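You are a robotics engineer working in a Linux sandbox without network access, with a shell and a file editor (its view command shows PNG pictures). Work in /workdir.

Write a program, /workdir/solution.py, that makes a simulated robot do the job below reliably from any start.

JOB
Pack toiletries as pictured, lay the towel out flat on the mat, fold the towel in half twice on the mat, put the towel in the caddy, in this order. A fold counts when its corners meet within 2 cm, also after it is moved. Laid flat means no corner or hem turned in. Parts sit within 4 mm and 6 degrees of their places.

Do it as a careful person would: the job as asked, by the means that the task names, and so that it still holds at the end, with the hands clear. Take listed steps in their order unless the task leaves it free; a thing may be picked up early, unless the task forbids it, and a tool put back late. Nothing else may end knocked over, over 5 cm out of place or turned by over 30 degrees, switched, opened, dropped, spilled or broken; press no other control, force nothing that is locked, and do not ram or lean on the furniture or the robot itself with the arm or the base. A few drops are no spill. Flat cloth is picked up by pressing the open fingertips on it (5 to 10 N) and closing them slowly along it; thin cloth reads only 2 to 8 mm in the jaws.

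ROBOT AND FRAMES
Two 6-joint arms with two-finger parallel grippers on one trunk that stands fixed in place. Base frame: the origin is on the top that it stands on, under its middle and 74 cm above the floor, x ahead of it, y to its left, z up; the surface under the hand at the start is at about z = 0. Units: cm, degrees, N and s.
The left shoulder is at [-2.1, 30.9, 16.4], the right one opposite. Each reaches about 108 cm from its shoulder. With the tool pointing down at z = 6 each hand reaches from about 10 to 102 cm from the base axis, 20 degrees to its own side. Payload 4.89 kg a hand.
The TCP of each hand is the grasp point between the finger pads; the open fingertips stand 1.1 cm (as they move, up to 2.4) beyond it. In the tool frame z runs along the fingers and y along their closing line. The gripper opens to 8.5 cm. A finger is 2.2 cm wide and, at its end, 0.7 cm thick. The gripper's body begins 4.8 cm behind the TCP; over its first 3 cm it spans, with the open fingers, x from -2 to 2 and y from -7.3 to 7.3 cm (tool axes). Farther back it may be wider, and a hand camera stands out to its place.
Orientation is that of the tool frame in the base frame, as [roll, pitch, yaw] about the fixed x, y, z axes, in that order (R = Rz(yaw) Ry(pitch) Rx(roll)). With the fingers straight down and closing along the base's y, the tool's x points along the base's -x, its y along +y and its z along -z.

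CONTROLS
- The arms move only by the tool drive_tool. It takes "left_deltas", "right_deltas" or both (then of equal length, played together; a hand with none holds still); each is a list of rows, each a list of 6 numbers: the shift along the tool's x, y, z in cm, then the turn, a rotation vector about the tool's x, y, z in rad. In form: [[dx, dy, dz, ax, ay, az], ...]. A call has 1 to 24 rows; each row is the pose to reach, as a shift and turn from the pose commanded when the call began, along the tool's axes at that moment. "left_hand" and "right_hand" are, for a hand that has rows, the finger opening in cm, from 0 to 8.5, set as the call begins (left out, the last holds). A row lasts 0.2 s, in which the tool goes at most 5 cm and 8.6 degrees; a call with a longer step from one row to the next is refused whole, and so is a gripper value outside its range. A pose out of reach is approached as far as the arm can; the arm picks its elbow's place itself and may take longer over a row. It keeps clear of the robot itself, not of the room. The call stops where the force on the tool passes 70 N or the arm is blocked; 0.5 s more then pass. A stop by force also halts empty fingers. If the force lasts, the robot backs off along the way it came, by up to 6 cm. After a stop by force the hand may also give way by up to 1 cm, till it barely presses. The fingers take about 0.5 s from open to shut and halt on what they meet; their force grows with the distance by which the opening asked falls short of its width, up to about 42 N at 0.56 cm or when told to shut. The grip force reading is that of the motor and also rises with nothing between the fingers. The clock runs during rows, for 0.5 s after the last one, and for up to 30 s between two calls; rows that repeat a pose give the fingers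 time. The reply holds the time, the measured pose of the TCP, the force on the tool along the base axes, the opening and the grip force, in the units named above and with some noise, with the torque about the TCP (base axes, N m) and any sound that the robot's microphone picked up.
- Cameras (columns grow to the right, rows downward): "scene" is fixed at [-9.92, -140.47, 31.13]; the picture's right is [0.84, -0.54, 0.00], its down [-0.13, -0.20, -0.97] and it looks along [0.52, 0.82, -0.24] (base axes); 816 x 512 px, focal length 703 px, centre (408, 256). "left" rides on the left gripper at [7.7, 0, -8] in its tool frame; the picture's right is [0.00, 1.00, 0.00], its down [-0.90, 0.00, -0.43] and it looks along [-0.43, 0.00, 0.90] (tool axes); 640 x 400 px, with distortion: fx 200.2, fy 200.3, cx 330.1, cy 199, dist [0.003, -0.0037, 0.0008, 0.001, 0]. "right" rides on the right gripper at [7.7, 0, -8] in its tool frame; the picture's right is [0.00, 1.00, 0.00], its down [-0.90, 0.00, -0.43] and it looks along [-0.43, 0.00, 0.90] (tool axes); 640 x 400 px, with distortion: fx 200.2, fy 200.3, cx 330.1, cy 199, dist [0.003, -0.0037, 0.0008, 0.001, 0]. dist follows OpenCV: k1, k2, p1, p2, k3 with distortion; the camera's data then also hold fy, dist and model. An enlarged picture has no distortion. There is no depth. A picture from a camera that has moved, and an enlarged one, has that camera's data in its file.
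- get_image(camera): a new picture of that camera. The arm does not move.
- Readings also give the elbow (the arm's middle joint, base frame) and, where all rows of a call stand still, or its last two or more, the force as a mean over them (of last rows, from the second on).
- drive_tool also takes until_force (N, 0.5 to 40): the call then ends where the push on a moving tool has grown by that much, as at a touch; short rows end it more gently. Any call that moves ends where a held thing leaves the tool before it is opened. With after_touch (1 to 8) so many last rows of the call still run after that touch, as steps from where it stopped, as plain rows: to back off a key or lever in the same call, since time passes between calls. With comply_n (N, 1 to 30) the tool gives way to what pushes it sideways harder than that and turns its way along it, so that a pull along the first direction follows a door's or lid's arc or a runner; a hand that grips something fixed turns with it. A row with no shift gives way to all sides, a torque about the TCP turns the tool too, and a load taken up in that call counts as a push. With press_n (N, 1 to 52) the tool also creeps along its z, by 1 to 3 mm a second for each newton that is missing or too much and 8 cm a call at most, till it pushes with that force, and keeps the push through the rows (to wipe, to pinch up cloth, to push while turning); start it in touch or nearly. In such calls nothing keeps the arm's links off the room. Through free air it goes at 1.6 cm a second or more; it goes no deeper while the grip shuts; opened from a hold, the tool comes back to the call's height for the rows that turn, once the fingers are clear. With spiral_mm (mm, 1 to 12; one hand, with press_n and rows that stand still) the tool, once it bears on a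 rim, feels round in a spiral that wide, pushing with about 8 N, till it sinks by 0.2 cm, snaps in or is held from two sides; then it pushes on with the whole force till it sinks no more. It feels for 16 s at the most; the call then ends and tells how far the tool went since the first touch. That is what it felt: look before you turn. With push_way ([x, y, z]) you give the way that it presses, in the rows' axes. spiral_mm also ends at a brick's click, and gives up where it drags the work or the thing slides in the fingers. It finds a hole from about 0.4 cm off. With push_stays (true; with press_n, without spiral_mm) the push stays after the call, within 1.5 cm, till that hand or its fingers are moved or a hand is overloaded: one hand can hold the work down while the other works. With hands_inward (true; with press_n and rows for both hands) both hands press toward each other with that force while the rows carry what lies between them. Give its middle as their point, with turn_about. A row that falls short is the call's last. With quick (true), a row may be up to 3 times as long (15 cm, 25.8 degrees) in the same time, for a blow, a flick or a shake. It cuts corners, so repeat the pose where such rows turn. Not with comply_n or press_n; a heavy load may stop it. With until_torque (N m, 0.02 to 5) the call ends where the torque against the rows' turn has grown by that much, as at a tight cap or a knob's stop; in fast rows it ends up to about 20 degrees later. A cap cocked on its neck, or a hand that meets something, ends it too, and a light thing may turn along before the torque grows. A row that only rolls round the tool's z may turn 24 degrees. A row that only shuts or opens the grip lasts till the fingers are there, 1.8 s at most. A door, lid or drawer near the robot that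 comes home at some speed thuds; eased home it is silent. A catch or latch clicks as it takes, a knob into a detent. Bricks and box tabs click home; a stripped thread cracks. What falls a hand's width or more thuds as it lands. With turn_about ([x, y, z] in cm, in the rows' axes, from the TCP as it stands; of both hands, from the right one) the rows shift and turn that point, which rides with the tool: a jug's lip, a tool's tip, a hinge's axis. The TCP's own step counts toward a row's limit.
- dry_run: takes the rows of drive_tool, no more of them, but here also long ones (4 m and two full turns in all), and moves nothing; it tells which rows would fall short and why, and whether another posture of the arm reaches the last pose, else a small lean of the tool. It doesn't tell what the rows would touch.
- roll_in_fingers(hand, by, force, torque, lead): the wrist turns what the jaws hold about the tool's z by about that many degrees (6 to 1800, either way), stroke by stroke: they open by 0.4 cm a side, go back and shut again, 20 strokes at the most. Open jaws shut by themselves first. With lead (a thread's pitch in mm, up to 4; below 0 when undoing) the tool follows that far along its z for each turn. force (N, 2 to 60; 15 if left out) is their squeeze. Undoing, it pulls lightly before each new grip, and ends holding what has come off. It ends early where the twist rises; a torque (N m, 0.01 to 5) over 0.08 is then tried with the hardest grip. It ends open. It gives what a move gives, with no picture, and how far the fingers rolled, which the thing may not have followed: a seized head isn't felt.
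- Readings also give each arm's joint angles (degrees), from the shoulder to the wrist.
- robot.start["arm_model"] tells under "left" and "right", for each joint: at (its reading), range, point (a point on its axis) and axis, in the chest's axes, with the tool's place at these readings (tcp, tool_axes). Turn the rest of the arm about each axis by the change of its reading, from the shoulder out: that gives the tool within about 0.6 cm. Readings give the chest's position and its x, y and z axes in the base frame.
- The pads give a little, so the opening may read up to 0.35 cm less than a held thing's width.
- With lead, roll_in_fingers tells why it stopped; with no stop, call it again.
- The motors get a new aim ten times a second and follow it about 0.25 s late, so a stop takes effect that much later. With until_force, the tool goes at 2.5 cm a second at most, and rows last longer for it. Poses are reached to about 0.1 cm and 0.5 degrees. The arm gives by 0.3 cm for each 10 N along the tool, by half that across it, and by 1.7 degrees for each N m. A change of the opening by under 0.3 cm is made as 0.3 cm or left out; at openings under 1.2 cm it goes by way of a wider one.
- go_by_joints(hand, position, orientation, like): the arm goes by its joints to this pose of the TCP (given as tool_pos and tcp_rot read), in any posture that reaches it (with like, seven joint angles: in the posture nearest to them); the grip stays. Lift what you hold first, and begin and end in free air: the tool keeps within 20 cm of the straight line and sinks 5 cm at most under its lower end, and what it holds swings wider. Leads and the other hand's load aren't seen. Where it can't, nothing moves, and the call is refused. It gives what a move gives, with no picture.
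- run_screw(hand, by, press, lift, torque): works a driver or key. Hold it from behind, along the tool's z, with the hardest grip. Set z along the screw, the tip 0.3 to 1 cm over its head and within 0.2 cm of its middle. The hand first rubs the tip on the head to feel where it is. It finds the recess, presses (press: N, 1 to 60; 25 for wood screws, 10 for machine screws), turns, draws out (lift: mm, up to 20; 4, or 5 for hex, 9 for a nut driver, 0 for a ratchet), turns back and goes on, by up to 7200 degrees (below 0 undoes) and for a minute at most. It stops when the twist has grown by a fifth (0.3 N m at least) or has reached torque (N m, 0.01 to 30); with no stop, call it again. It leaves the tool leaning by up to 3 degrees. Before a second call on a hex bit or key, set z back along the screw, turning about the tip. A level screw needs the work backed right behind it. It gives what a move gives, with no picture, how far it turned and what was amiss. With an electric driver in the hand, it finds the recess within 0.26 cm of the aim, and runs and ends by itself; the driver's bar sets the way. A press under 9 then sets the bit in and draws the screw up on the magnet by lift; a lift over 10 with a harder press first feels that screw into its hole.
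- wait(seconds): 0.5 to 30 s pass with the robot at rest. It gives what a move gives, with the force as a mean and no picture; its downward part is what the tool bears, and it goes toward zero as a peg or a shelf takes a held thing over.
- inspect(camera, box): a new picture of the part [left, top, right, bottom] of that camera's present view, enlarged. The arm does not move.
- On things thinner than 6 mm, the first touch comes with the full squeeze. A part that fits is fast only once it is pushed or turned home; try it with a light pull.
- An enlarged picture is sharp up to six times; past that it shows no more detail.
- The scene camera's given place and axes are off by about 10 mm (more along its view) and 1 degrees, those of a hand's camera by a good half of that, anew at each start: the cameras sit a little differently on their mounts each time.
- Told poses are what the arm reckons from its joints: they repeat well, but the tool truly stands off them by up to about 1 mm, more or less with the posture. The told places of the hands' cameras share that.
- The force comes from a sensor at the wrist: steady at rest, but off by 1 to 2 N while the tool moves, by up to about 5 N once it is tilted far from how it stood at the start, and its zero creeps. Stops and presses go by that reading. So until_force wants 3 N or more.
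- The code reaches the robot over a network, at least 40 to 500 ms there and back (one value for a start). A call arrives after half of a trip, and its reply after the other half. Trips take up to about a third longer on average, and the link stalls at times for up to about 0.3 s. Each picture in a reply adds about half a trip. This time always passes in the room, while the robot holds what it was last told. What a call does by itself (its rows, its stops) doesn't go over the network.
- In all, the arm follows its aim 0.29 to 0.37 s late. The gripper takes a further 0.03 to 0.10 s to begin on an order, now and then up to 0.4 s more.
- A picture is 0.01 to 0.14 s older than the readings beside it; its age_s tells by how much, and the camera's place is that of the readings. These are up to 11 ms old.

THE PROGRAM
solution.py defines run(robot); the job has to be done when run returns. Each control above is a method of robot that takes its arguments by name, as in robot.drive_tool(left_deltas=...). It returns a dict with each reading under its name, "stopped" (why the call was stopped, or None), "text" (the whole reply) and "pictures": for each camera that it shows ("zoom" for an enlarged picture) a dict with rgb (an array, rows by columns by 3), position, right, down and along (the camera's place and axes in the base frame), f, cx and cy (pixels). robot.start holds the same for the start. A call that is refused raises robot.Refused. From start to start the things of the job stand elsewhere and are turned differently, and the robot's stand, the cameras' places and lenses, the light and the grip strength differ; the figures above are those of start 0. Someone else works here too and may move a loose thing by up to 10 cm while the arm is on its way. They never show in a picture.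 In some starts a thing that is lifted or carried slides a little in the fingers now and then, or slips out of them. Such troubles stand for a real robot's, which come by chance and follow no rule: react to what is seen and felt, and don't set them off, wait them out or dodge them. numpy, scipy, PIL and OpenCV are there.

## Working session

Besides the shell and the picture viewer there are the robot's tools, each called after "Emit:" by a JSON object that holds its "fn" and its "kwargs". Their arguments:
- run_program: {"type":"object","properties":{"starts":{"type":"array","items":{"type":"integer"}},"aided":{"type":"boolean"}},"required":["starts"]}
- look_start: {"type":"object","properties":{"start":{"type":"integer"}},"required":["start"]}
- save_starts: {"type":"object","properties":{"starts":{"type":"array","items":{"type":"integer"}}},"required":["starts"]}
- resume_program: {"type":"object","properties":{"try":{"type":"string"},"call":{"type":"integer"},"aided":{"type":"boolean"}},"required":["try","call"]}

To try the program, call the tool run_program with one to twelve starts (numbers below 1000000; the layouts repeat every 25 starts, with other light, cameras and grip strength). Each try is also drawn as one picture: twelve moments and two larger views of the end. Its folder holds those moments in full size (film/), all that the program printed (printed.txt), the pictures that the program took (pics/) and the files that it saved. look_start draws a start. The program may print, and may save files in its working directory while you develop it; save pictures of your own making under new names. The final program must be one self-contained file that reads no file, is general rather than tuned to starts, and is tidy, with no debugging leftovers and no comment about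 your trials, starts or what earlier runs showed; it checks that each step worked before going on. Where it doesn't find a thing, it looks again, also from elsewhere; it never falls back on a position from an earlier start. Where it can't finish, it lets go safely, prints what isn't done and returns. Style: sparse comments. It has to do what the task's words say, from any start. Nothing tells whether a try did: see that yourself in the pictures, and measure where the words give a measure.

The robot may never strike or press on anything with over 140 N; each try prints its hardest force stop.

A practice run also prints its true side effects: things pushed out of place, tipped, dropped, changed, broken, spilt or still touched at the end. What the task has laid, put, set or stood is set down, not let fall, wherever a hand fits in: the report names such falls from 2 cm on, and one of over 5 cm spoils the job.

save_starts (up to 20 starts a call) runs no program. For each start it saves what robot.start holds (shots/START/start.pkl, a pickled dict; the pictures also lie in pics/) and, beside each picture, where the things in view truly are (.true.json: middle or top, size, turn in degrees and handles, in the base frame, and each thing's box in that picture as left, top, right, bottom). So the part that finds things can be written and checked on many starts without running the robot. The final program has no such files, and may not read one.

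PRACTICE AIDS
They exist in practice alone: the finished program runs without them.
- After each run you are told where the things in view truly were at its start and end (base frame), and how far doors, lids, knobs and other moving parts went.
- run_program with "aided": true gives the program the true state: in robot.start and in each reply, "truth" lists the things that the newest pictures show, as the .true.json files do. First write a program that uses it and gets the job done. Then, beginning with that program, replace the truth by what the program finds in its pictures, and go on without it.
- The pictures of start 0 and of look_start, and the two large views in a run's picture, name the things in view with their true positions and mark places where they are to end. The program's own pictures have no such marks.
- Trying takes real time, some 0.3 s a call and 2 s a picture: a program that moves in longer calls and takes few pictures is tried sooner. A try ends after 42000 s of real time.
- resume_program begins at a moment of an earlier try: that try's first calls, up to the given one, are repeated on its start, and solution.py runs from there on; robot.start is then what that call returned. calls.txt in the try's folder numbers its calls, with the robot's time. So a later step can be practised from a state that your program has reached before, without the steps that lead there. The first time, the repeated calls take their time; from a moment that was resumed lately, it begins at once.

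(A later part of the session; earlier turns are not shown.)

Emit:
{"fn": "run_program", "kwargs": {"starts": [612,613,614,615,616,617,618,619,620,621,622,632]}}

```text
start 612: the program ran to its end; ended at 414 s after 213 calls; force stops 0; side effects: none; picture: runs/133_start612/film.png
truly, at the start (base frame, cm): caddy middle [36.4, -41.8, 1.6], turned -88.0 degrees; soap dish middle [30.2, -18.6, 1.3], turned -90.0 degrees; pink soap middle [38.7, -18.6, 1.6], turned -85.0 degrees; travel shampoo middle [44.7, -26.7, 5.1], turned 0.0 degrees; soap dish lid middle [47.0, -18.6, 1.5], turned -90.0 degrees; shampoo cap middle [33.7, -26.7, 1.3], turned 90.0 degrees; towel middle [33.6, 30.9, 0.4], its own corners [[20.7, 54.5, 0.3], [18.6, 10.4, 0.4], [46.0, 8.0, 0.4], [47.7, 51.7, 0.2]], 100% lying open; mat top [38.5, 17.0, 0.2], turned -90.0 degrees; caddy top [31.7, -42.0, 0.4], turned -88.0 degrees; caddy leaflet middle [64.6, -32.0, 13.3], turned -90.0 degrees; white toiletry tray middle [38.7, -21.1, 0.6], turned -90.0 degrees; mosquito trap middle [46.2, 55.7, 6.9], turned -93.0 degrees
truly, at the end (base frame, cm): caddy middle [36.5, -41.8, 1.6], turned -88.0 degrees; soap dish middle [49.0, -37.5, 1.3], turned -88.0 degrees; travel shampoo middle [49.4, -47.0, 5.1], turned -88.0 degrees; soap dish lid middle [49.0, -37.5, 2.6], turned -88.0 degrees; shampoo cap middle [49.4, -47.0, 9.5], turned 93.0 degrees; towel middle [32.1, -42.4, 1.6], its own corners [[22.1, -36.1, 2.4], [22.4, -36.0, 0.7], [21.9, -35.9, 1.3], [21.2, -36.4, 1.8]], 27% lying open; mat top [38.5, 17.0, 0.2], turned -90.0 degrees; caddy top [31.8, -42.0, 0.4], turned -88.0 degrees; emergency lantern middle [47.3, 66.4, 7.5], turned -90.0 degrees; mosquito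 trap middle [46.2, 55.3, 6.8], turned -93.0 degrees; caddy leaflet middle [64.6, -32.0, 13.3], turned -90.0 degrees; wifi router middle [48.1, 77.8, 7.3], turned -90.0 degrees; charging chart middle [63.9, 89.0, 18.7], turned -90.0 degrees; white toiletry tray middle [38.7, -21.1, 0.6], turned -90.0 degrees

start 613: the program ran to its end; ended at 522 s after 235 calls; force stops 0; side effects: none; picture: runs/133_start613/film.png
truly, at the start (base frame, cm): caddy middle [34.4, -92.1, 1.6], turned -85.0 degrees; soap dish middle [31.5, -68.5, 1.3], turned -90.0 degrees; pink soap middle [40.0, -68.5, 1.6], turned -85.0 degrees; travel shampoo middle [46.0, -76.6, 5.1], turned 0.0 degrees; soap dish lid middle [48.3, -68.5, 1.5], turned -90.0 degrees; shampoo cap middle [35.0, -76.6, 1.3], turned 90.0 degrees; towel middle [31.7, -20.2, 0.4], its own corners [[19.1, 2.9, 0.6], [17.1, -41.0, 0.4], [44.6, -42.6, 0.4], [45.1, 0.7, 0.1]], 100% lying open; mat top [38.5, -33.0, 0.2], turned -90.0 degrees; caddy top [29.7, -92.5, 0.4], turned -85.0 degrees; mosquito trap middle [47.0, 4.6, 6.9], turned -89.0 degrees; emergency lantern middle [47.3, 16.4, 7.5], turned -90.0 degrees; wifi router middle [48.1, 27.8, 7.3], turned -90.0 degrees; green lead middle [32.0, 13.8, 0.2]; charging chart middle [63.9, 39.0, 18.7], turned -90.0 degrees; white toiletry tray middle [40.0, -71.0, 0.6], turned -90.0 degrees
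truly, at the end (base frame, cm): caddy middle [34.4, -92.2, 1.6], turned -85.0 degrees; soap dish middle [46.9, -87.4, 1.3], turned -85.0 degrees; travel shampoo middle [47.6, -96.9, 5.1], turned -85.0 degrees; soap dish lid middle [46.9, -87.4, 2.6], turned -85.0 degrees; shampoo cap middle [47.6, -96.9, 9.5], turned 94.0 degrees; towel middle [29.2, -92.5, 1.6], its own corners [[18.8, -86.5, 2.4], [18.5, -87.0, 0.7], [17.8, -87.1, 1.3], [18.1, -87.5, 1.9]], 28% lying open; mat top [38.5, -33.0, 0.2], turned -90.0 degrees; caddy top [29.8, -92.6, 0.4], turned -85.0 degrees; caddy leaflet middle [64.6, -82.0, 13.3], turned -90.0 degrees; charging chart middle [63.9, 39.0, 18.7], turned -90.0 degrees; battery pack middle [47.1, 61.2, 6.9], turned -90.0 degrees; wifi router middle [48.1, 27.8, 7.3], turned -90.0 degrees; green small plug middle [34.2, 28.5, 0.5], turned 0.0 degrees; green wide plug middle [29.8, 28.7, 0.5], turned 0.0 degrees; yellow small plug middle [24.7, 24.2, 0.6], turned 0.0 degrees; emergency lantern middle [47.3, 16.4, 7.5], turned -90.0 degrees

start 614: the program ran to its end; ended at 445 s after 215 calls; force stops 0; side effects: none; picture: runs/133_start614/film.png
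truly, at the start (base frame, cm): caddy middle [33.2, -91.1, 1.6], turned -89.0 degrees; soap dish middle [31.5, -68.5, 1.3], turned -90.0 degrees; pink soap middle [40.0, -68.5, 1.6], turned -85.0 degrees; travel shampoo middle [46.0, -76.6, 5.1], turned 0.0 degrees; soap dish lid middle [48.3, -68.5, 1.5], turned -90.0 degrees; shampoo cap middle [35.0, -76.6, 1.3], turned 90.0 degrees; towel middle [33.8, -19.8, 0.4], its own corners [[23.7, 5.0, 0.8], [16.6, -38.5, 0.3], [43.6, -44.0, 0.4], [50.4, -0.5, 0.3]], 100% lying open; mat top [38.5, -33.0, 0.2], turned -90.0 degrees; caddy top [28.5, -91.2, 0.4], turned -89.0 degrees; mosquito trap middle [47.0, 4.5, 6.8], turned -90.0 degrees; white toiletry tray middle [40.0, -71.0, 0.6], turned -90.0 degrees; emergency lantern middle [47.3, 16.4, 7.5], turned -90.0 degrees; green lead middle [32.0, 13.8, 0.2]; yellow lead middle [22.5, 10.3, 0.2]; caddy leaflet middle [64.9, -82.5, 13.3], turned -90.0 degrees
truly, at the end (base frame, cm): caddy middle [33.2, -91.1, 1.6], turned -89.0 degrees; soap dish middle [45.9, -87.0, 1.3], turned -89.0 degrees; pink soap middle [45.9, -87.0, 2.0], turned -89.0 degrees; travel shampoo middle [46.0, -96.6, 5.1], turned -89.0 degrees; soap dish lid middle [45.9, -87.0, 2.6], turned -89.0 degrees; shampoo cap middle [46.0, -96.6, 9.5], turned 92.0 degrees; towel middle [28.5, -91.9, 1.7], its own corners [[18.7, -85.2, 2.5], [18.7, -85.2, 0.7], [18.1, -84.9, 1.3], [18.1, -85.8, 1.8]], 27% lying open; mat top [38.5, -33.0, 0.2], turned -90.0 degrees; caddy top [28.5, -91.2, 0.4], turned -89.0 degrees; charging chart middle [63.9, 39.0, 18.7], turned -90.0 degrees; caddy leaflet middle [64.9, -82.5, 13.3], turned -90.0 degrees; battery pack middle [47.1, 61.2, 6.9], turned -90.0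 degrees; wifi router middle [48.1, 27.8, 7.3], turned -90.0 degrees; green small plug middle [34.2, 28.5, 0.5], turned 0.0 degrees; green wide plug middle [29.8, 28.7, 0.5], turned 0.0 degrees; yellow small plug middle [24.7, 24.2, 0.6], turned 0.0 degrees

start 615: the program ran to its end; ended at 463 s after 209 calls; force stops 0; side effects: none; picture: runs/133_start615/film.png
truly, at the start (base frame, cm): caddy middle [33.6, -93.3, 1.6], turned -90.0 degrees; soap dish middle [31.8, -69.6, 1.3], turned -92.0 degrees; pink soap middle [40.3, -69.9, 1.6], turned -87.0 degrees; travel shampoo middle [46.0, -78.2, 5.1], turned -2.0 degrees; soap dish lid middle [48.6, -70.2, 1.5], turned -92.0 degrees; shampoo cap middle [35.0, -77.8, 1.3], turned 88.0 degrees; towel middle [34.2, -20.5, 0.4], its own corners [[21.8, 3.3, 0.7], [19.0, -40.7, 0.4], [46.4, -43.4, 0.4], [48.7, -0.3, 0.3]], 100% lying open; mat top [38.5, -33.0, 0.2], turned -90.0 degrees; caddy top [28.9, -93.4, 0.4], turned -90.0 degrees; mosquito trap middle [47.0, 4.5, 6.8], turned -90.0 degrees; emergency lantern middle [47.3, 16.4, 7.5], turned -90.0 degrees; green lead middle [32.0, 13.8, 0.2]; yellow lead middle [22.5, 10.3, 0.2]; wifi router middle [48.1, 27.8, 7.3], turned -90.0 degrees; white toiletry tray middle [40.2, -72.4, 0.6], turned -92.0 degrees; green small plug middle [34.2, 28.5, 0.5], turned 0.0 degrees
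truly, at the end (base frame, cm): caddy middle [33.6, -93.5, 1.6], turned -90.0 degrees; soap dish middle [46.3, -89.6, 1.3], turned -90.0 degrees; travel shampoo middle [46.3, -99.2, 5.1], turned -90.0 degrees; soap dish lid middle [46.3, -89.6, 2.6], turned -90.0 degrees; shampoo cap middle [46.3, -99.2, 9.5], turned 88.0 degrees; towel middle [28.8, -93.7, 1.7], its own corners [[19.3, -86.6, 2.5], [19.4, -86.9, 0.7], [19.0, -86.8, 1.3], [18.3, -86.7, 1.8]], 26% lying open; mat top [38.5, -33.0, 0.2], turned -90.0 degrees; caddy top [28.9, -93.5, 0.4], turned -90.0 degrees; charging chart middle [63.9, 39.0, 18.7], turned -90.0 degrees; battery pack middle [47.1, 61.2, 6.9], turned -90.0 degrees; caddy leaflet middle [64.6, -82.0, 13.3], turned -90.0 degrees; wifi router middle [48.1, 27.8, 7.3], turned -90.0 degrees; green small plug middle [34.2, 28.5, 0.5], turned 0.0 degrees; green wide plug middle [29.8, 28.7, 0.5], turned 0.0 degrees; emergency lantern middle [47.3, 16.4, 7.5], turned -90.0 degrees; white toiletry tray middle [40.2, -72.4, 0.6], turned -92.0 degrees

start 616: the program ran to its end; ended at 470 s after 232 calls; force stops 0; side effects: none; picture: runs/133_start616/film.png
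truly, at the start (base frame, cm): caddy middle [36.0, -41.6, 1.6], turned -90.0 degrees; soap dish middle [31.5, -18.5, 1.3], turned -90.0 degrees; pink soap middle [40.0, -18.5, 1.6], turned -85.0 degrees; travel shampoo middle [46.0, -26.6, 5.1], turned 0.0 degrees; soap dish lid middle [48.3, -18.5, 1.5], turned -90.0 degrees; shampoo cap middle [35.0, -26.6, 1.3], turned 90.0 degrees; towel middle [38.4, 29.2, 0.4], its own corners [[26.7, 53.2, 0.3], [22.6, 9.3, 0.4], [50.0, 5.8, 0.4], [53.2, 49.7, 0.9]], 100% lying open; mat top [38.5, 17.0, 0.2], turned -90.0 degrees; caddy top [31.3, -41.6, 0.4], turned -90.0 degrees; caddy leaflet middle [64.6, -32.0, 13.3], turned -90.0 degrees; white toiletry tray middle [40.0, -21.0, 0.6], turned -90.0 degrees
truly, at the end (base frame, cm): caddy middle [36.0, -41.6, 1.6], turned -90.0 degrees; soap dish middle [48.8, -37.9, 1.3], turned -90.0 degrees; pink soap middle [48.8, -37.9, 2.0], turned -91.0 degrees; travel shampoo middle [48.7, -47.5, 5.1], turned -90.0 degrees; soap dish lid middle [48.8, -37.9, 2.6], turned -90.0 degrees; shampoo cap middle [48.7, -47.5, 9.5], turned 89.0 degrees; towel middle [31.0, -41.7, 1.6], its own corners [[21.2, -34.8, 2.4], [22.3, -33.8, 0.7], [21.9, -33.4, 1.7], [20.1, -35.9, 1.6]], 27% lying open; mat top [38.5, 17.0, 0.2], turned -90.0 degrees; caddy top [31.3, -41.6, 0.4], turned -90.0 degrees; emergency lantern middle [47.3, 66.4, 7.5], turned -90.0 degrees; mosquito trap middle [47.0, 54.5, 6.8], turned -90.0 degrees; caddy leaflet middle [64.6, -32.0, 13.3], turned -90.0 degrees; green lead middle [32.0, 63.8, 0.2]; green small plug middle [34.2, 78.5, 0.5], turned 0.0 degrees; charging chart middle [63.8, 89.0, 18.7], turned -90.0 degrees; white toiletry tray middle [40.0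, -21.0, 0.6], turned -90.0 degrees

start 617: the program ran to its end; ended at 502 s after 235 calls; force stops 0; side effects: none; picture: runs/133_start617/film.png
truly, at the start (base frame, cm): caddy middle [34.6, -91.5, 1.6], turned -93.0 degrees; soap dish middle [31.5, -68.5, 1.3], turned -90.0 degrees; pink soap middle [40.0, -68.5, 1.6], turned -85.0 degrees; travel shampoo middle [46.0, -76.6, 5.1], turned 0.0 degrees; soap dish lid middle [48.3, -68.5, 1.5], turned -90.0 degrees; shampoo cap middle [35.0, -76.6, 1.3], turned 90.0 degrees; towel middle [33.9, -18.8, 0.4], its own corners [[19.5, 3.6, 0.7], [20.9, -40.5, 0.4], [48.5, -40.1, 0.4], [45.4, 1.9, 1.4]], 100% lying open; mat top [38.5, -33.0, 0.2], turned -90.0 degrees; caddy top [29.9, -91.3, 0.4], turned -93.0 degrees; mosquito trap middle [46.2, 6.6, 6.8], turned -98.0 degrees; emergency lantern middle [47.3, 16.4, 7.5], turned -90.0 degrees; green lead middle [32.0, 13.8, 0.2]; yellow lead middle [22.5, 10.3, 0.2]; white toiletry tray middle [40.0, -71.0, 0.6], turned -90.0 degrees; wifi router middle [48.1, 27.8, 7.3], turned -90.0 degrees
truly, at the end (base frame, cm): caddy middle [34.6, -91.6, 1.6], turned -93.0 degrees; soap dish middle [47.4, -88.5, 1.3], turned -93.0 degrees; pink soap middle [47.3, -88.7, 2.0], turned -94.0 degrees; travel shampoo middle [46.9, -98.1, 5.1], turned -93.0 degrees; soap dish lid middle [47.4, -88.5, 2.6], turned -93.0 degrees; shampoo cap middle [46.9, -98.1, 9.5], turned 86.0 degrees; towel middle [29.2, -91.6, 1.6], its own corners [[20.3, -84.0, 2.5], [20.0, -84.2, 0.7], [19.5, -84.1, 1.3], [19.3, -84.5, 2.2]], 27% lying open; mat top [38.5, -33.0, 0.2], turned -90.0 degrees; caddy top [29.9, -91.3, 0.4], turned -93.0 degrees; charging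 chart middle [63.9, 39.0, 18.7], turned -90.0 degrees; battery pack middle [47.1, 61.2, 6.9], turned -90.0 degrees; caddy leaflet middle [64.6, -82.0, 13.3], turned -90.0 degrees; wifi router middle [48.1, 27.8, 7.3], turned -90.0 degrees; green small plug middle [34.2, 28.5, 0.5], turned 0.0 degrees; green wide plug middle [29.8, 28.6, 0.5], turned 0.0 degrees; yellow small plug middle [24.7, 24.2, 0.6], turned 0.0 degrees

start 618: the program ran to its end; ended at 447 s after 216 calls; force stops 0; side effects: none; picture: runs/133_start618/film.png
truly, at the start (base frame, cm): caddy middle [35.5, -42.8, 1.6], turned -89.0 degrees; soap dish middle [31.5, -18.5, 1.3], turned -90.0 degrees; pink soap middle [40.0, -18.5, 1.6], turned -85.0 degrees; travel shampoo middle [46.0, -26.6, 5.1], turned 0.0 degrees; soap dish lid middle [48.3, -18.5, 1.5], turned -90.0 degrees; shampoo cap middle [35.0, -26.6, 1.3], turned 90.0 degrees; towel middle [40.7, 28.3, 0.4], its own corners [[27.9, 51.5, 0.3], [26.2, 7.5, 0.4], [53.8, 5.9, 0.4], [54.6, 49.0, 1.9]], 100% lying open; mat top [38.5, 17.0, 0.2], turned -90.0 degrees; caddy leaflet middle [64.5, -32.4, 13.3], turned -90.0 degrees; white toiletry tray middle [40.0, -21.0, 0.6], turned -90.0 degrees; mosquito trap middle [47.0, 54.5, 6.8], turned -90.0 degrees
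truly, at the end (base frame, cm): caddy middle [35.6, -42.8, 1.6], turned -89.0 degrees; soap dish middle [48.3, -38.8, 1.3], turned -89.0 degrees; pink soap middle [48.3, -38.9, 2.0], turned -89.0 degrees; travel shampoo middle [48.5, -48.4, 5.1], turned -89.0 degrees; soap dish lid middle [48.3, -38.8, 2.7], turned -89.0 degrees; shampoo cap middle [48.5, -48.4, 9.5], turned 91.0 degrees; towel middle [30.8, -43.4, 1.6], its own corners [[20.9, -36.8, 2.4], [21.2, -36.4, 0.7], [20.6, -36.2, 1.3], [20.2, -37.6, 1.8]], 27% lying open; mat top [38.5, 17.0, 0.2], turned -90.0 degrees; caddy top [30.9, -42.9, 0.4], turned -89.0 degrees; emergency lantern middle [47.3, 66.4, 7.5], turned -90.0 degrees; mosquito trap middle [47.0, 54.5, 6.8], turned -90.0 degrees; caddy leaflet middle [64.5, -32.4, 13.3], turned -90.0 degrees; green lead middle [32.0, 63.8, 0.2]; charging chart middle [63.8, 89.0, 18.7], turned -90.0 degrees; white toiletry tray middle [40.0, -21.0, 0.6], turned -90.0 degrees

start 619: the program ran to its end; ended at 478 s after 227 calls; force stops 0; side effects: none; picture: runs/133_start619/film.png
truly, at the start (base frame, cm): caddy middle [36.5, -37.1, 1.6], turned -92.0 degrees; soap dish middle [22.2, -14.2, 1.3], turned -87.0 degrees; pink soap middle [30.7, -13.8, 1.6], turned -82.0 degrees; travel shampoo middle [37.1, -21.6, 5.1], turned 3.0 degrees; soap dish lid middle [39.0, -13.4, 1.5], turned -87.0 degrees; shampoo cap middle [26.1, -22.1, 1.3], turned 93.0 degrees; towel middle [37.0, 34.7, 0.5], its own corners [[17.9, 53.5, 0.3], [27.9, 11.3, 0.4], [54.9, 16.2, 0.4], [44.6, 54.8, 2.0]], 100% lying open; mat top [38.5, 22.0, 0.2], turned -90.0 degrees; caddy top [31.8, -36.9, 0.4], turned -92.0 degrees; caddy leaflet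 middle [64.6, -27.0, 13.3], turned -90.0 degrees; white toiletry tray middle [30.8, -16.3, 0.6], turned -87.0 degrees; mosquito trap middle [47.0, 59.5, 6.8], turned -90.0 degrees
truly, at the end (base frame, cm): caddy middle [36.5, -37.2, 1.6], turned -93.0 degrees; soap dish middle [49.4, -34.0, 1.3], turned -93.0 degrees; travel shampoo middle [49.0, -43.6, 5.1], turned -93.0 degrees; soap dish lid middle [49.4, -34.0, 2.6], turned -92.0 degrees; shampoo cap middle [49.0, -43.6, 9.5], turned 90.0 degrees; towel middle [32.0, -37.3, 1.6], its own corners [[22.8, -29.7, 2.6], [23.2, -29.8, 0.7], [22.8, -29.6, 1.3], [21.6, -30.0, 1.8]], 27% lying open; mat top [38.5, 22.0, 0.2], turned -90.0 degrees; caddy top [31.8, -37.0, 0.4], turned -93.0 degrees; emergency lantern middle [47.3, 71.4, 7.5], turned -90.0 degrees; mosquito trap middle [47.0, 59.5, 6.8], turned -90.0 degrees; caddy leaflet middle [64.6, -27.0, 13.3], turned -90.0 degrees; charging chart middle [63.9, 94.0, 18.7], turned -90.0 degrees

start 620: the program ran to its end; ended at 438 s after 220 calls; force stops 0; side effects: none; picture: runs/133_start620/film.png
truly, at the start (base frame, cm): caddy middle [26.9, -92.2, 1.6], turned -95.0 degrees; soap dish middle [31.5, -68.5, 1.3], turned -90.0 degrees; pink soap middle [40.0, -68.5, 1.6], turned -85.0 degrees; travel shampoo middle [46.0, -76.6, 5.1], turned 0.0 degrees; soap dish lid middle [48.3, -68.5, 1.5], turned -90.0 degrees; shampoo cap middle [35.0, -76.6, 1.3], turned 90.0 degrees; towel middle [32.4, -21.6, 0.4], its own corners [[18.9, 1.6, 0.6], [17.9, -42.5, 0.4], [45.4, -44.2, 0.4], [46.3, -0.2, 0.3]], 100% lying open; mat top [38.5, -33.0, 0.2], turned -90.0 degrees; caddy top [22.2, -91.8, 0.4], turned -95.0 degrees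; mosquito trap middle [47.0, 4.5, 6.8], turned -90.0 degrees; emergency lantern middle [47.3, 16.4, 7.5], turned -90.0 degrees; white toiletry tray middle [40.0, -71.0, 0.6], turned -90.0 degrees; wifi router middle [48.1, 27.8, 7.3], turned -90.0 degrees; green lead middle [32.0, 13.8, 0.2]
truly, at the end (base frame, cm): caddy middle [26.9, -92.3, 1.6], turned -95.0 degrees; soap dish middle [39.9, -89.7, 1.3], turned -95.0 degrees; travel shampoo middle [38.9, -99.2, 5.1], turned -95.0 degrees; soap dish lid middle [39.9, -89.7, 2.6], turned -95.0 degrees; shampoo cap middle [38.9, -99.2, 9.5], turned 91.0 degrees; towel middle [22.0, -92.5, 1.6], its own corners [[13.4, -84.6, 2.6], [13.2, -84.5, 0.7], [12.9, -84.1, 1.4], [12.3, -84.7, 2.0]], 27% lying open; mat top [38.5, -33.0, 0.2], turned -90.0 degrees; caddy top [22.2, -91.9, 0.4], turned -95.0 degrees; charging chart middle [63.9, 39.0, 18.7], turned -90.0 degrees; wifi router middle [48.1, 27.8, 7.3], turned -90.0 degrees; green small plug middle [34.2, 28.5, 0.5], turned 0.0 degrees; green wide plug middle [29.8, 28.7, 0.5], turned 0.0 degrees; caddy leaflet middle [64.6, -82.0, 13.3], turned -90.0 degrees; yellow small plug middle [24.7, 24.2, 0.6], turned 0.0 degrees; emergency lantern middle [47.3, 16.4, 7.5], turned -90.0 degrees; yellow wide plug middle [20.3, 24.2, 0.5], turned 0.0 degrees

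start 621: the program ran to its end; ended at 438 s after 215 calls; force stops 0; side effects: none; picture: runs/133_start621/film.png
truly, at the start (base frame, cm): caddy middle [31.5, -92.5, 1.6], turned -88.0 degrees; soap dish middle [28.0, -69.1, 1.3], turned -87.0 degrees; pink soap middle [36.5, -68.7, 1.6], turned -82.0 degrees; travel shampoo middle [42.9, -76.5, 5.1], turned 3.0 degrees; soap dish lid middle [44.8, -68.3, 1.5], turned -87.0 degrees; shampoo cap middle [31.9, -77.0, 1.3], turned 93.0 degrees; towel middle [33.7, -21.5, 0.4], its own corners [[20.0, 1.6, 0.7], [19.4, -42.5, 0.4], [46.9, -44.0, 0.4], [47.5, -0.2, 0.7]], 100% lying open; mat top [38.5, -33.0, 0.2], turned -90.0 degrees; caddy top [26.8, -92.7, 0.4], turned -88.0 degrees; mosquito trap middle [47.0, 4.5, 6.8], turned -90.0 degrees; white toiletry tray middle [36.7, -71.2, 0.6], turned -87.0 degrees; emergency lantern middle [47.3, 16.4, 7.5], turned -90.0 degrees; green lead middle [32.0, 13.8, 0.2]
truly, at the end (base frame, cm): caddy middle [31.6, -92.6, 1.6], turned -88.0 degrees; soap dish middle [44.2, -88.3, 1.3], turned -88.0 degrees; pink soap middle [44.2, -88.3, 2.0], turned -88.0 degrees; travel shampoo middle [44.5, -97.9, 5.1], turned -88.0 degrees; soap dish lid middle [44.2, -88.3, 2.6], turned -88.0 degrees; shampoo cap middle [44.5, -97.9, 9.5], turned 103.0 degrees; towel middle [26.8, -92.8, 1.6], its own corners [[17.4, -85.9, 2.4], [16.9, -86.4, 0.7], [16.0, -86.3, 1.3], [16.6, -86.3, 1.9]], 27% lying open; mat top [38.5, -33.0, 0.2], turned -90.0 degrees; caddy top [26.9, -92.8, 0.4], turned -88.0 degrees; charging chart middle [63.9, 39.0, 18.7], turned -90.0 degrees; battery pack middle [47.1, 61.2, 6.9], turned -90.0 degrees; caddy leaflet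 middle [64.5, -82.0, 13.3], turned -91.0 degrees; wifi router middle [48.1, 27.8, 7.3], turned -90.0 degrees; green small plug middle [34.2, 28.5, 0.5], turned 0.0 degrees; green wide plug middle [29.8, 28.7, 0.5], turned 0.0 degrees; yellow small plug middle [24.7, 24.2, 0.6], turned 0.0 degrees

start 622: the program ran to its end; ended at 479 s after 212 calls; force stops 0; side effects: none; picture: runs/133_start622/film.png
truly, at the start (base frame, cm): caddy middle [33.6, -51.5, 1.6], turned -89.0 degrees; soap dish middle [27.7, -28.7, 1.3], turned -88.0 degrees; pink soap middle [36.2, -28.4, 1.6], turned -83.0 degrees; travel shampoo middle [42.4, -36.4, 5.1], turned 2.0 degrees; soap dish lid middle [44.5, -28.2, 1.5], turned -88.0 degrees; shampoo cap middle [31.4, -36.7, 1.3], turned 92.0 degrees; towel middle [37.8, 19.6, 0.4], its own corners [[24.6, 42.9, 0.8], [23.2, -1.1, 0.4], [50.7, -3.1, 0.4], [50.7, 39.8, 1.3]], 100% lying open; mat top [38.5, 7.0, 0.2], turned -90.0 degrees; caddy top [28.9, -51.6, 0.4], turned -89.0 degrees; caddy leaflet middle [64.6, -42.0, 13.3], turned -90.0 degrees; white toiletry tray middle [36.3, -30.9, 0.6], turned -88.0 degrees
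truly, at the end (base frame, cm): caddy middle [33.6, -51.6, 1.6], turned -89.0 degrees; soap dish middle [46.3, -47.6, 1.3], turned -89.0 degrees; pink soap middle [46.2, -47.6, 2.0], turned -89.0 degrees; travel shampoo middle [46.5, -57.1, 5.1], turned -89.0 degrees; soap dish lid middle [46.3, -47.6, 2.6], turned -89.0 degrees; shampoo cap middle [46.5, -57.1, 9.5], turned 93.0 degrees; towel middle [28.9, -52.3, 1.6], its own corners [[18.9, -45.8, 2.6], [18.8, -46.2, 0.7], [18.6, -46.0, 1.4], [17.6, -46.7, 1.9]], 26% lying open; mat top [38.5, 7.0, 0.2], turned -90.0 degrees; caddy top [28.9, -51.7, 0.4], turned -89.0 degrees; emergency lantern middle [47.3, 56.4, 7.5], turned -90.0 degrees; wifi router middle [48.1, 67.8, 7.3], turned -90.0 degrees; mosquito trap middle [46.9, 44.6, 6.8], turned -91.0 degrees; green lead middle [32.0, 53.8, 0.2]; caddy leaflet middle [64.6, -42.0, 13.3], turned -90.0 degrees; yellow lead middle [22.5, 50.3, 0.2]; charging chart middle [63.9, 79.0, 18.7], turned -90.0 degrees

start 632: the program ran to its end; ended at 438 s after 217 calls; force stops 0; side effects: none; picture: runs/133_start632/film.png
truly, at the start (base frame, cm): caddy middle [36.3, -43.6, 1.6], turned -89.0 degrees; soap dish middle [28.3, -19.3, 1.3], turned -95.0 degrees; pink soap middle [36.8, -20.0, 1.6], turned -90.0 degrees; travel shampoo middle [42.1, -28.5, 5.1], turned -5.0 degrees; soap dish lid middle [45.0, -20.6, 1.5], turned -95.0 degrees; shampoo cap middle [31.1, -27.6, 1.3], turned 85.0 degrees; towel middle [36.8, 28.9, 0.4], its own corners [[23.5, 52.1, 1.0], [22.3, 8.1, 0.4], [49.8, 6.3, 0.4], [50.6, 49.8, 0.5]], 100% lying open; mat top [38.5, 17.0, 0.2], turned -90.0 degrees; caddy top [31.6, -43.6, 0.4], turned -89.0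 degrees; caddy leaflet middle [64.6, -32.0, 13.3], turned -90.0 degrees; white toiletry tray middle [36.6, -22.5, 0.6], turned -95.0 degrees
truly, at the end (base frame, cm): caddy middle [36.2, -43.6, 1.6], turned -89.0 degrees; soap dish middle [48.9, -39.6, 1.3], turned -89.0 degrees; pink soap middle [48.9, -39.7, 2.0], turned -90.0 degrees; travel shampoo middle [49.0, -49.2, 5.1], turned -89.0 degrees; soap dish lid middle [48.9, -39.6, 2.6], turned -89.0 degrees; shampoo cap middle [49.0, -49.2, 9.5], turned 86.0 degrees; towel middle [31.1, -44.4, 1.6], its own corners [[21.4, -37.2, 2.3], [22.0, -37.4, 0.7], [21.4, -36.9, 1.3], [20.8, -37.5, 1.7]], 27% lying open; mat top [38.5, 17.0, 0.2], turned -90.0 degrees; caddy top [31.5, -43.6, 0.4], turned -89.0 degrees; emergency lantern middle [47.3, 66.4, 7.5], turned -90.0 degrees; mosquito trap middle [47.0, 54.5, 6.8], turned -90.0 degrees; green lead middle [32.0, 63.8, 0.2]; caddy leaflet middle [64.6, -32.0, 13.3], turned -90.0 degrees; charging chart middle [63.9, 89.0, 18.7], turned -90.0 degrees; white toiletry tray middle [36.6, -22.5, 0.6], turned -95.0 degrees
```

```bash
cd /workdir && ls runs/133_start616/ && ls runs/133_start616/pics | grep -v json | tail -60 && cat runs/133_start616/printed.txt | tail -20 && wc -l src/*.py solution.py && cmp solution.py tmp/final_133.py
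```

```text
calls.txt
film
film.png
pics
printed.txt
solution.py
005_zoom.png
007_zoom.png
011_zoom.png
013_zoom.png
016_zoom.png
018_zoom.png
022_zoom.png
027_zoom.png
036_zoom.png
038_zoom.png
041_zoom.png
043_zoom.png
046_zoom.png
048_zoom.png
051_zoom.png
053_zoom.png
057_zoom.png
062_zoom.png
071_zoom.png
073_zoom.png
075_zoom.png
079_zoom.png
086_zoom.png
102_zoom.png
104_zoom.png
106_zoom.png
110_zoom.png
115_zoom.png
123_zoom.png
125_zoom.png
128_zoom.png
131_zoom.png
136_zoom.png
151_zoom.png
153_zoom.png
157_zoom.png
159_zoom.png
161_zoom.png
165_zoom.png
167_zoom.png
179_zoom.png
182_zoom.png
183_zoom.png
191_zoom.png
192_zoom.png
194_zoom.png
195_zoom.png
206_zoom.png
208_zoom.png
214_zoom.png
217_zoom.png
219_zoom.png
229_zoom.png
237_zoom.png
240_zoom.png
250_zoom.png
258_zoom.png
265_zoom.png
267_zoom.png
270_zoom.png
   248 src/a_core.py
   242 src/b_vision.py
   433 src/c_pack.py
   486 src/d_towel.py
    27 src/e_run.py
    63 src/z_dev.py
  1402 solution.py
  2901 total
```

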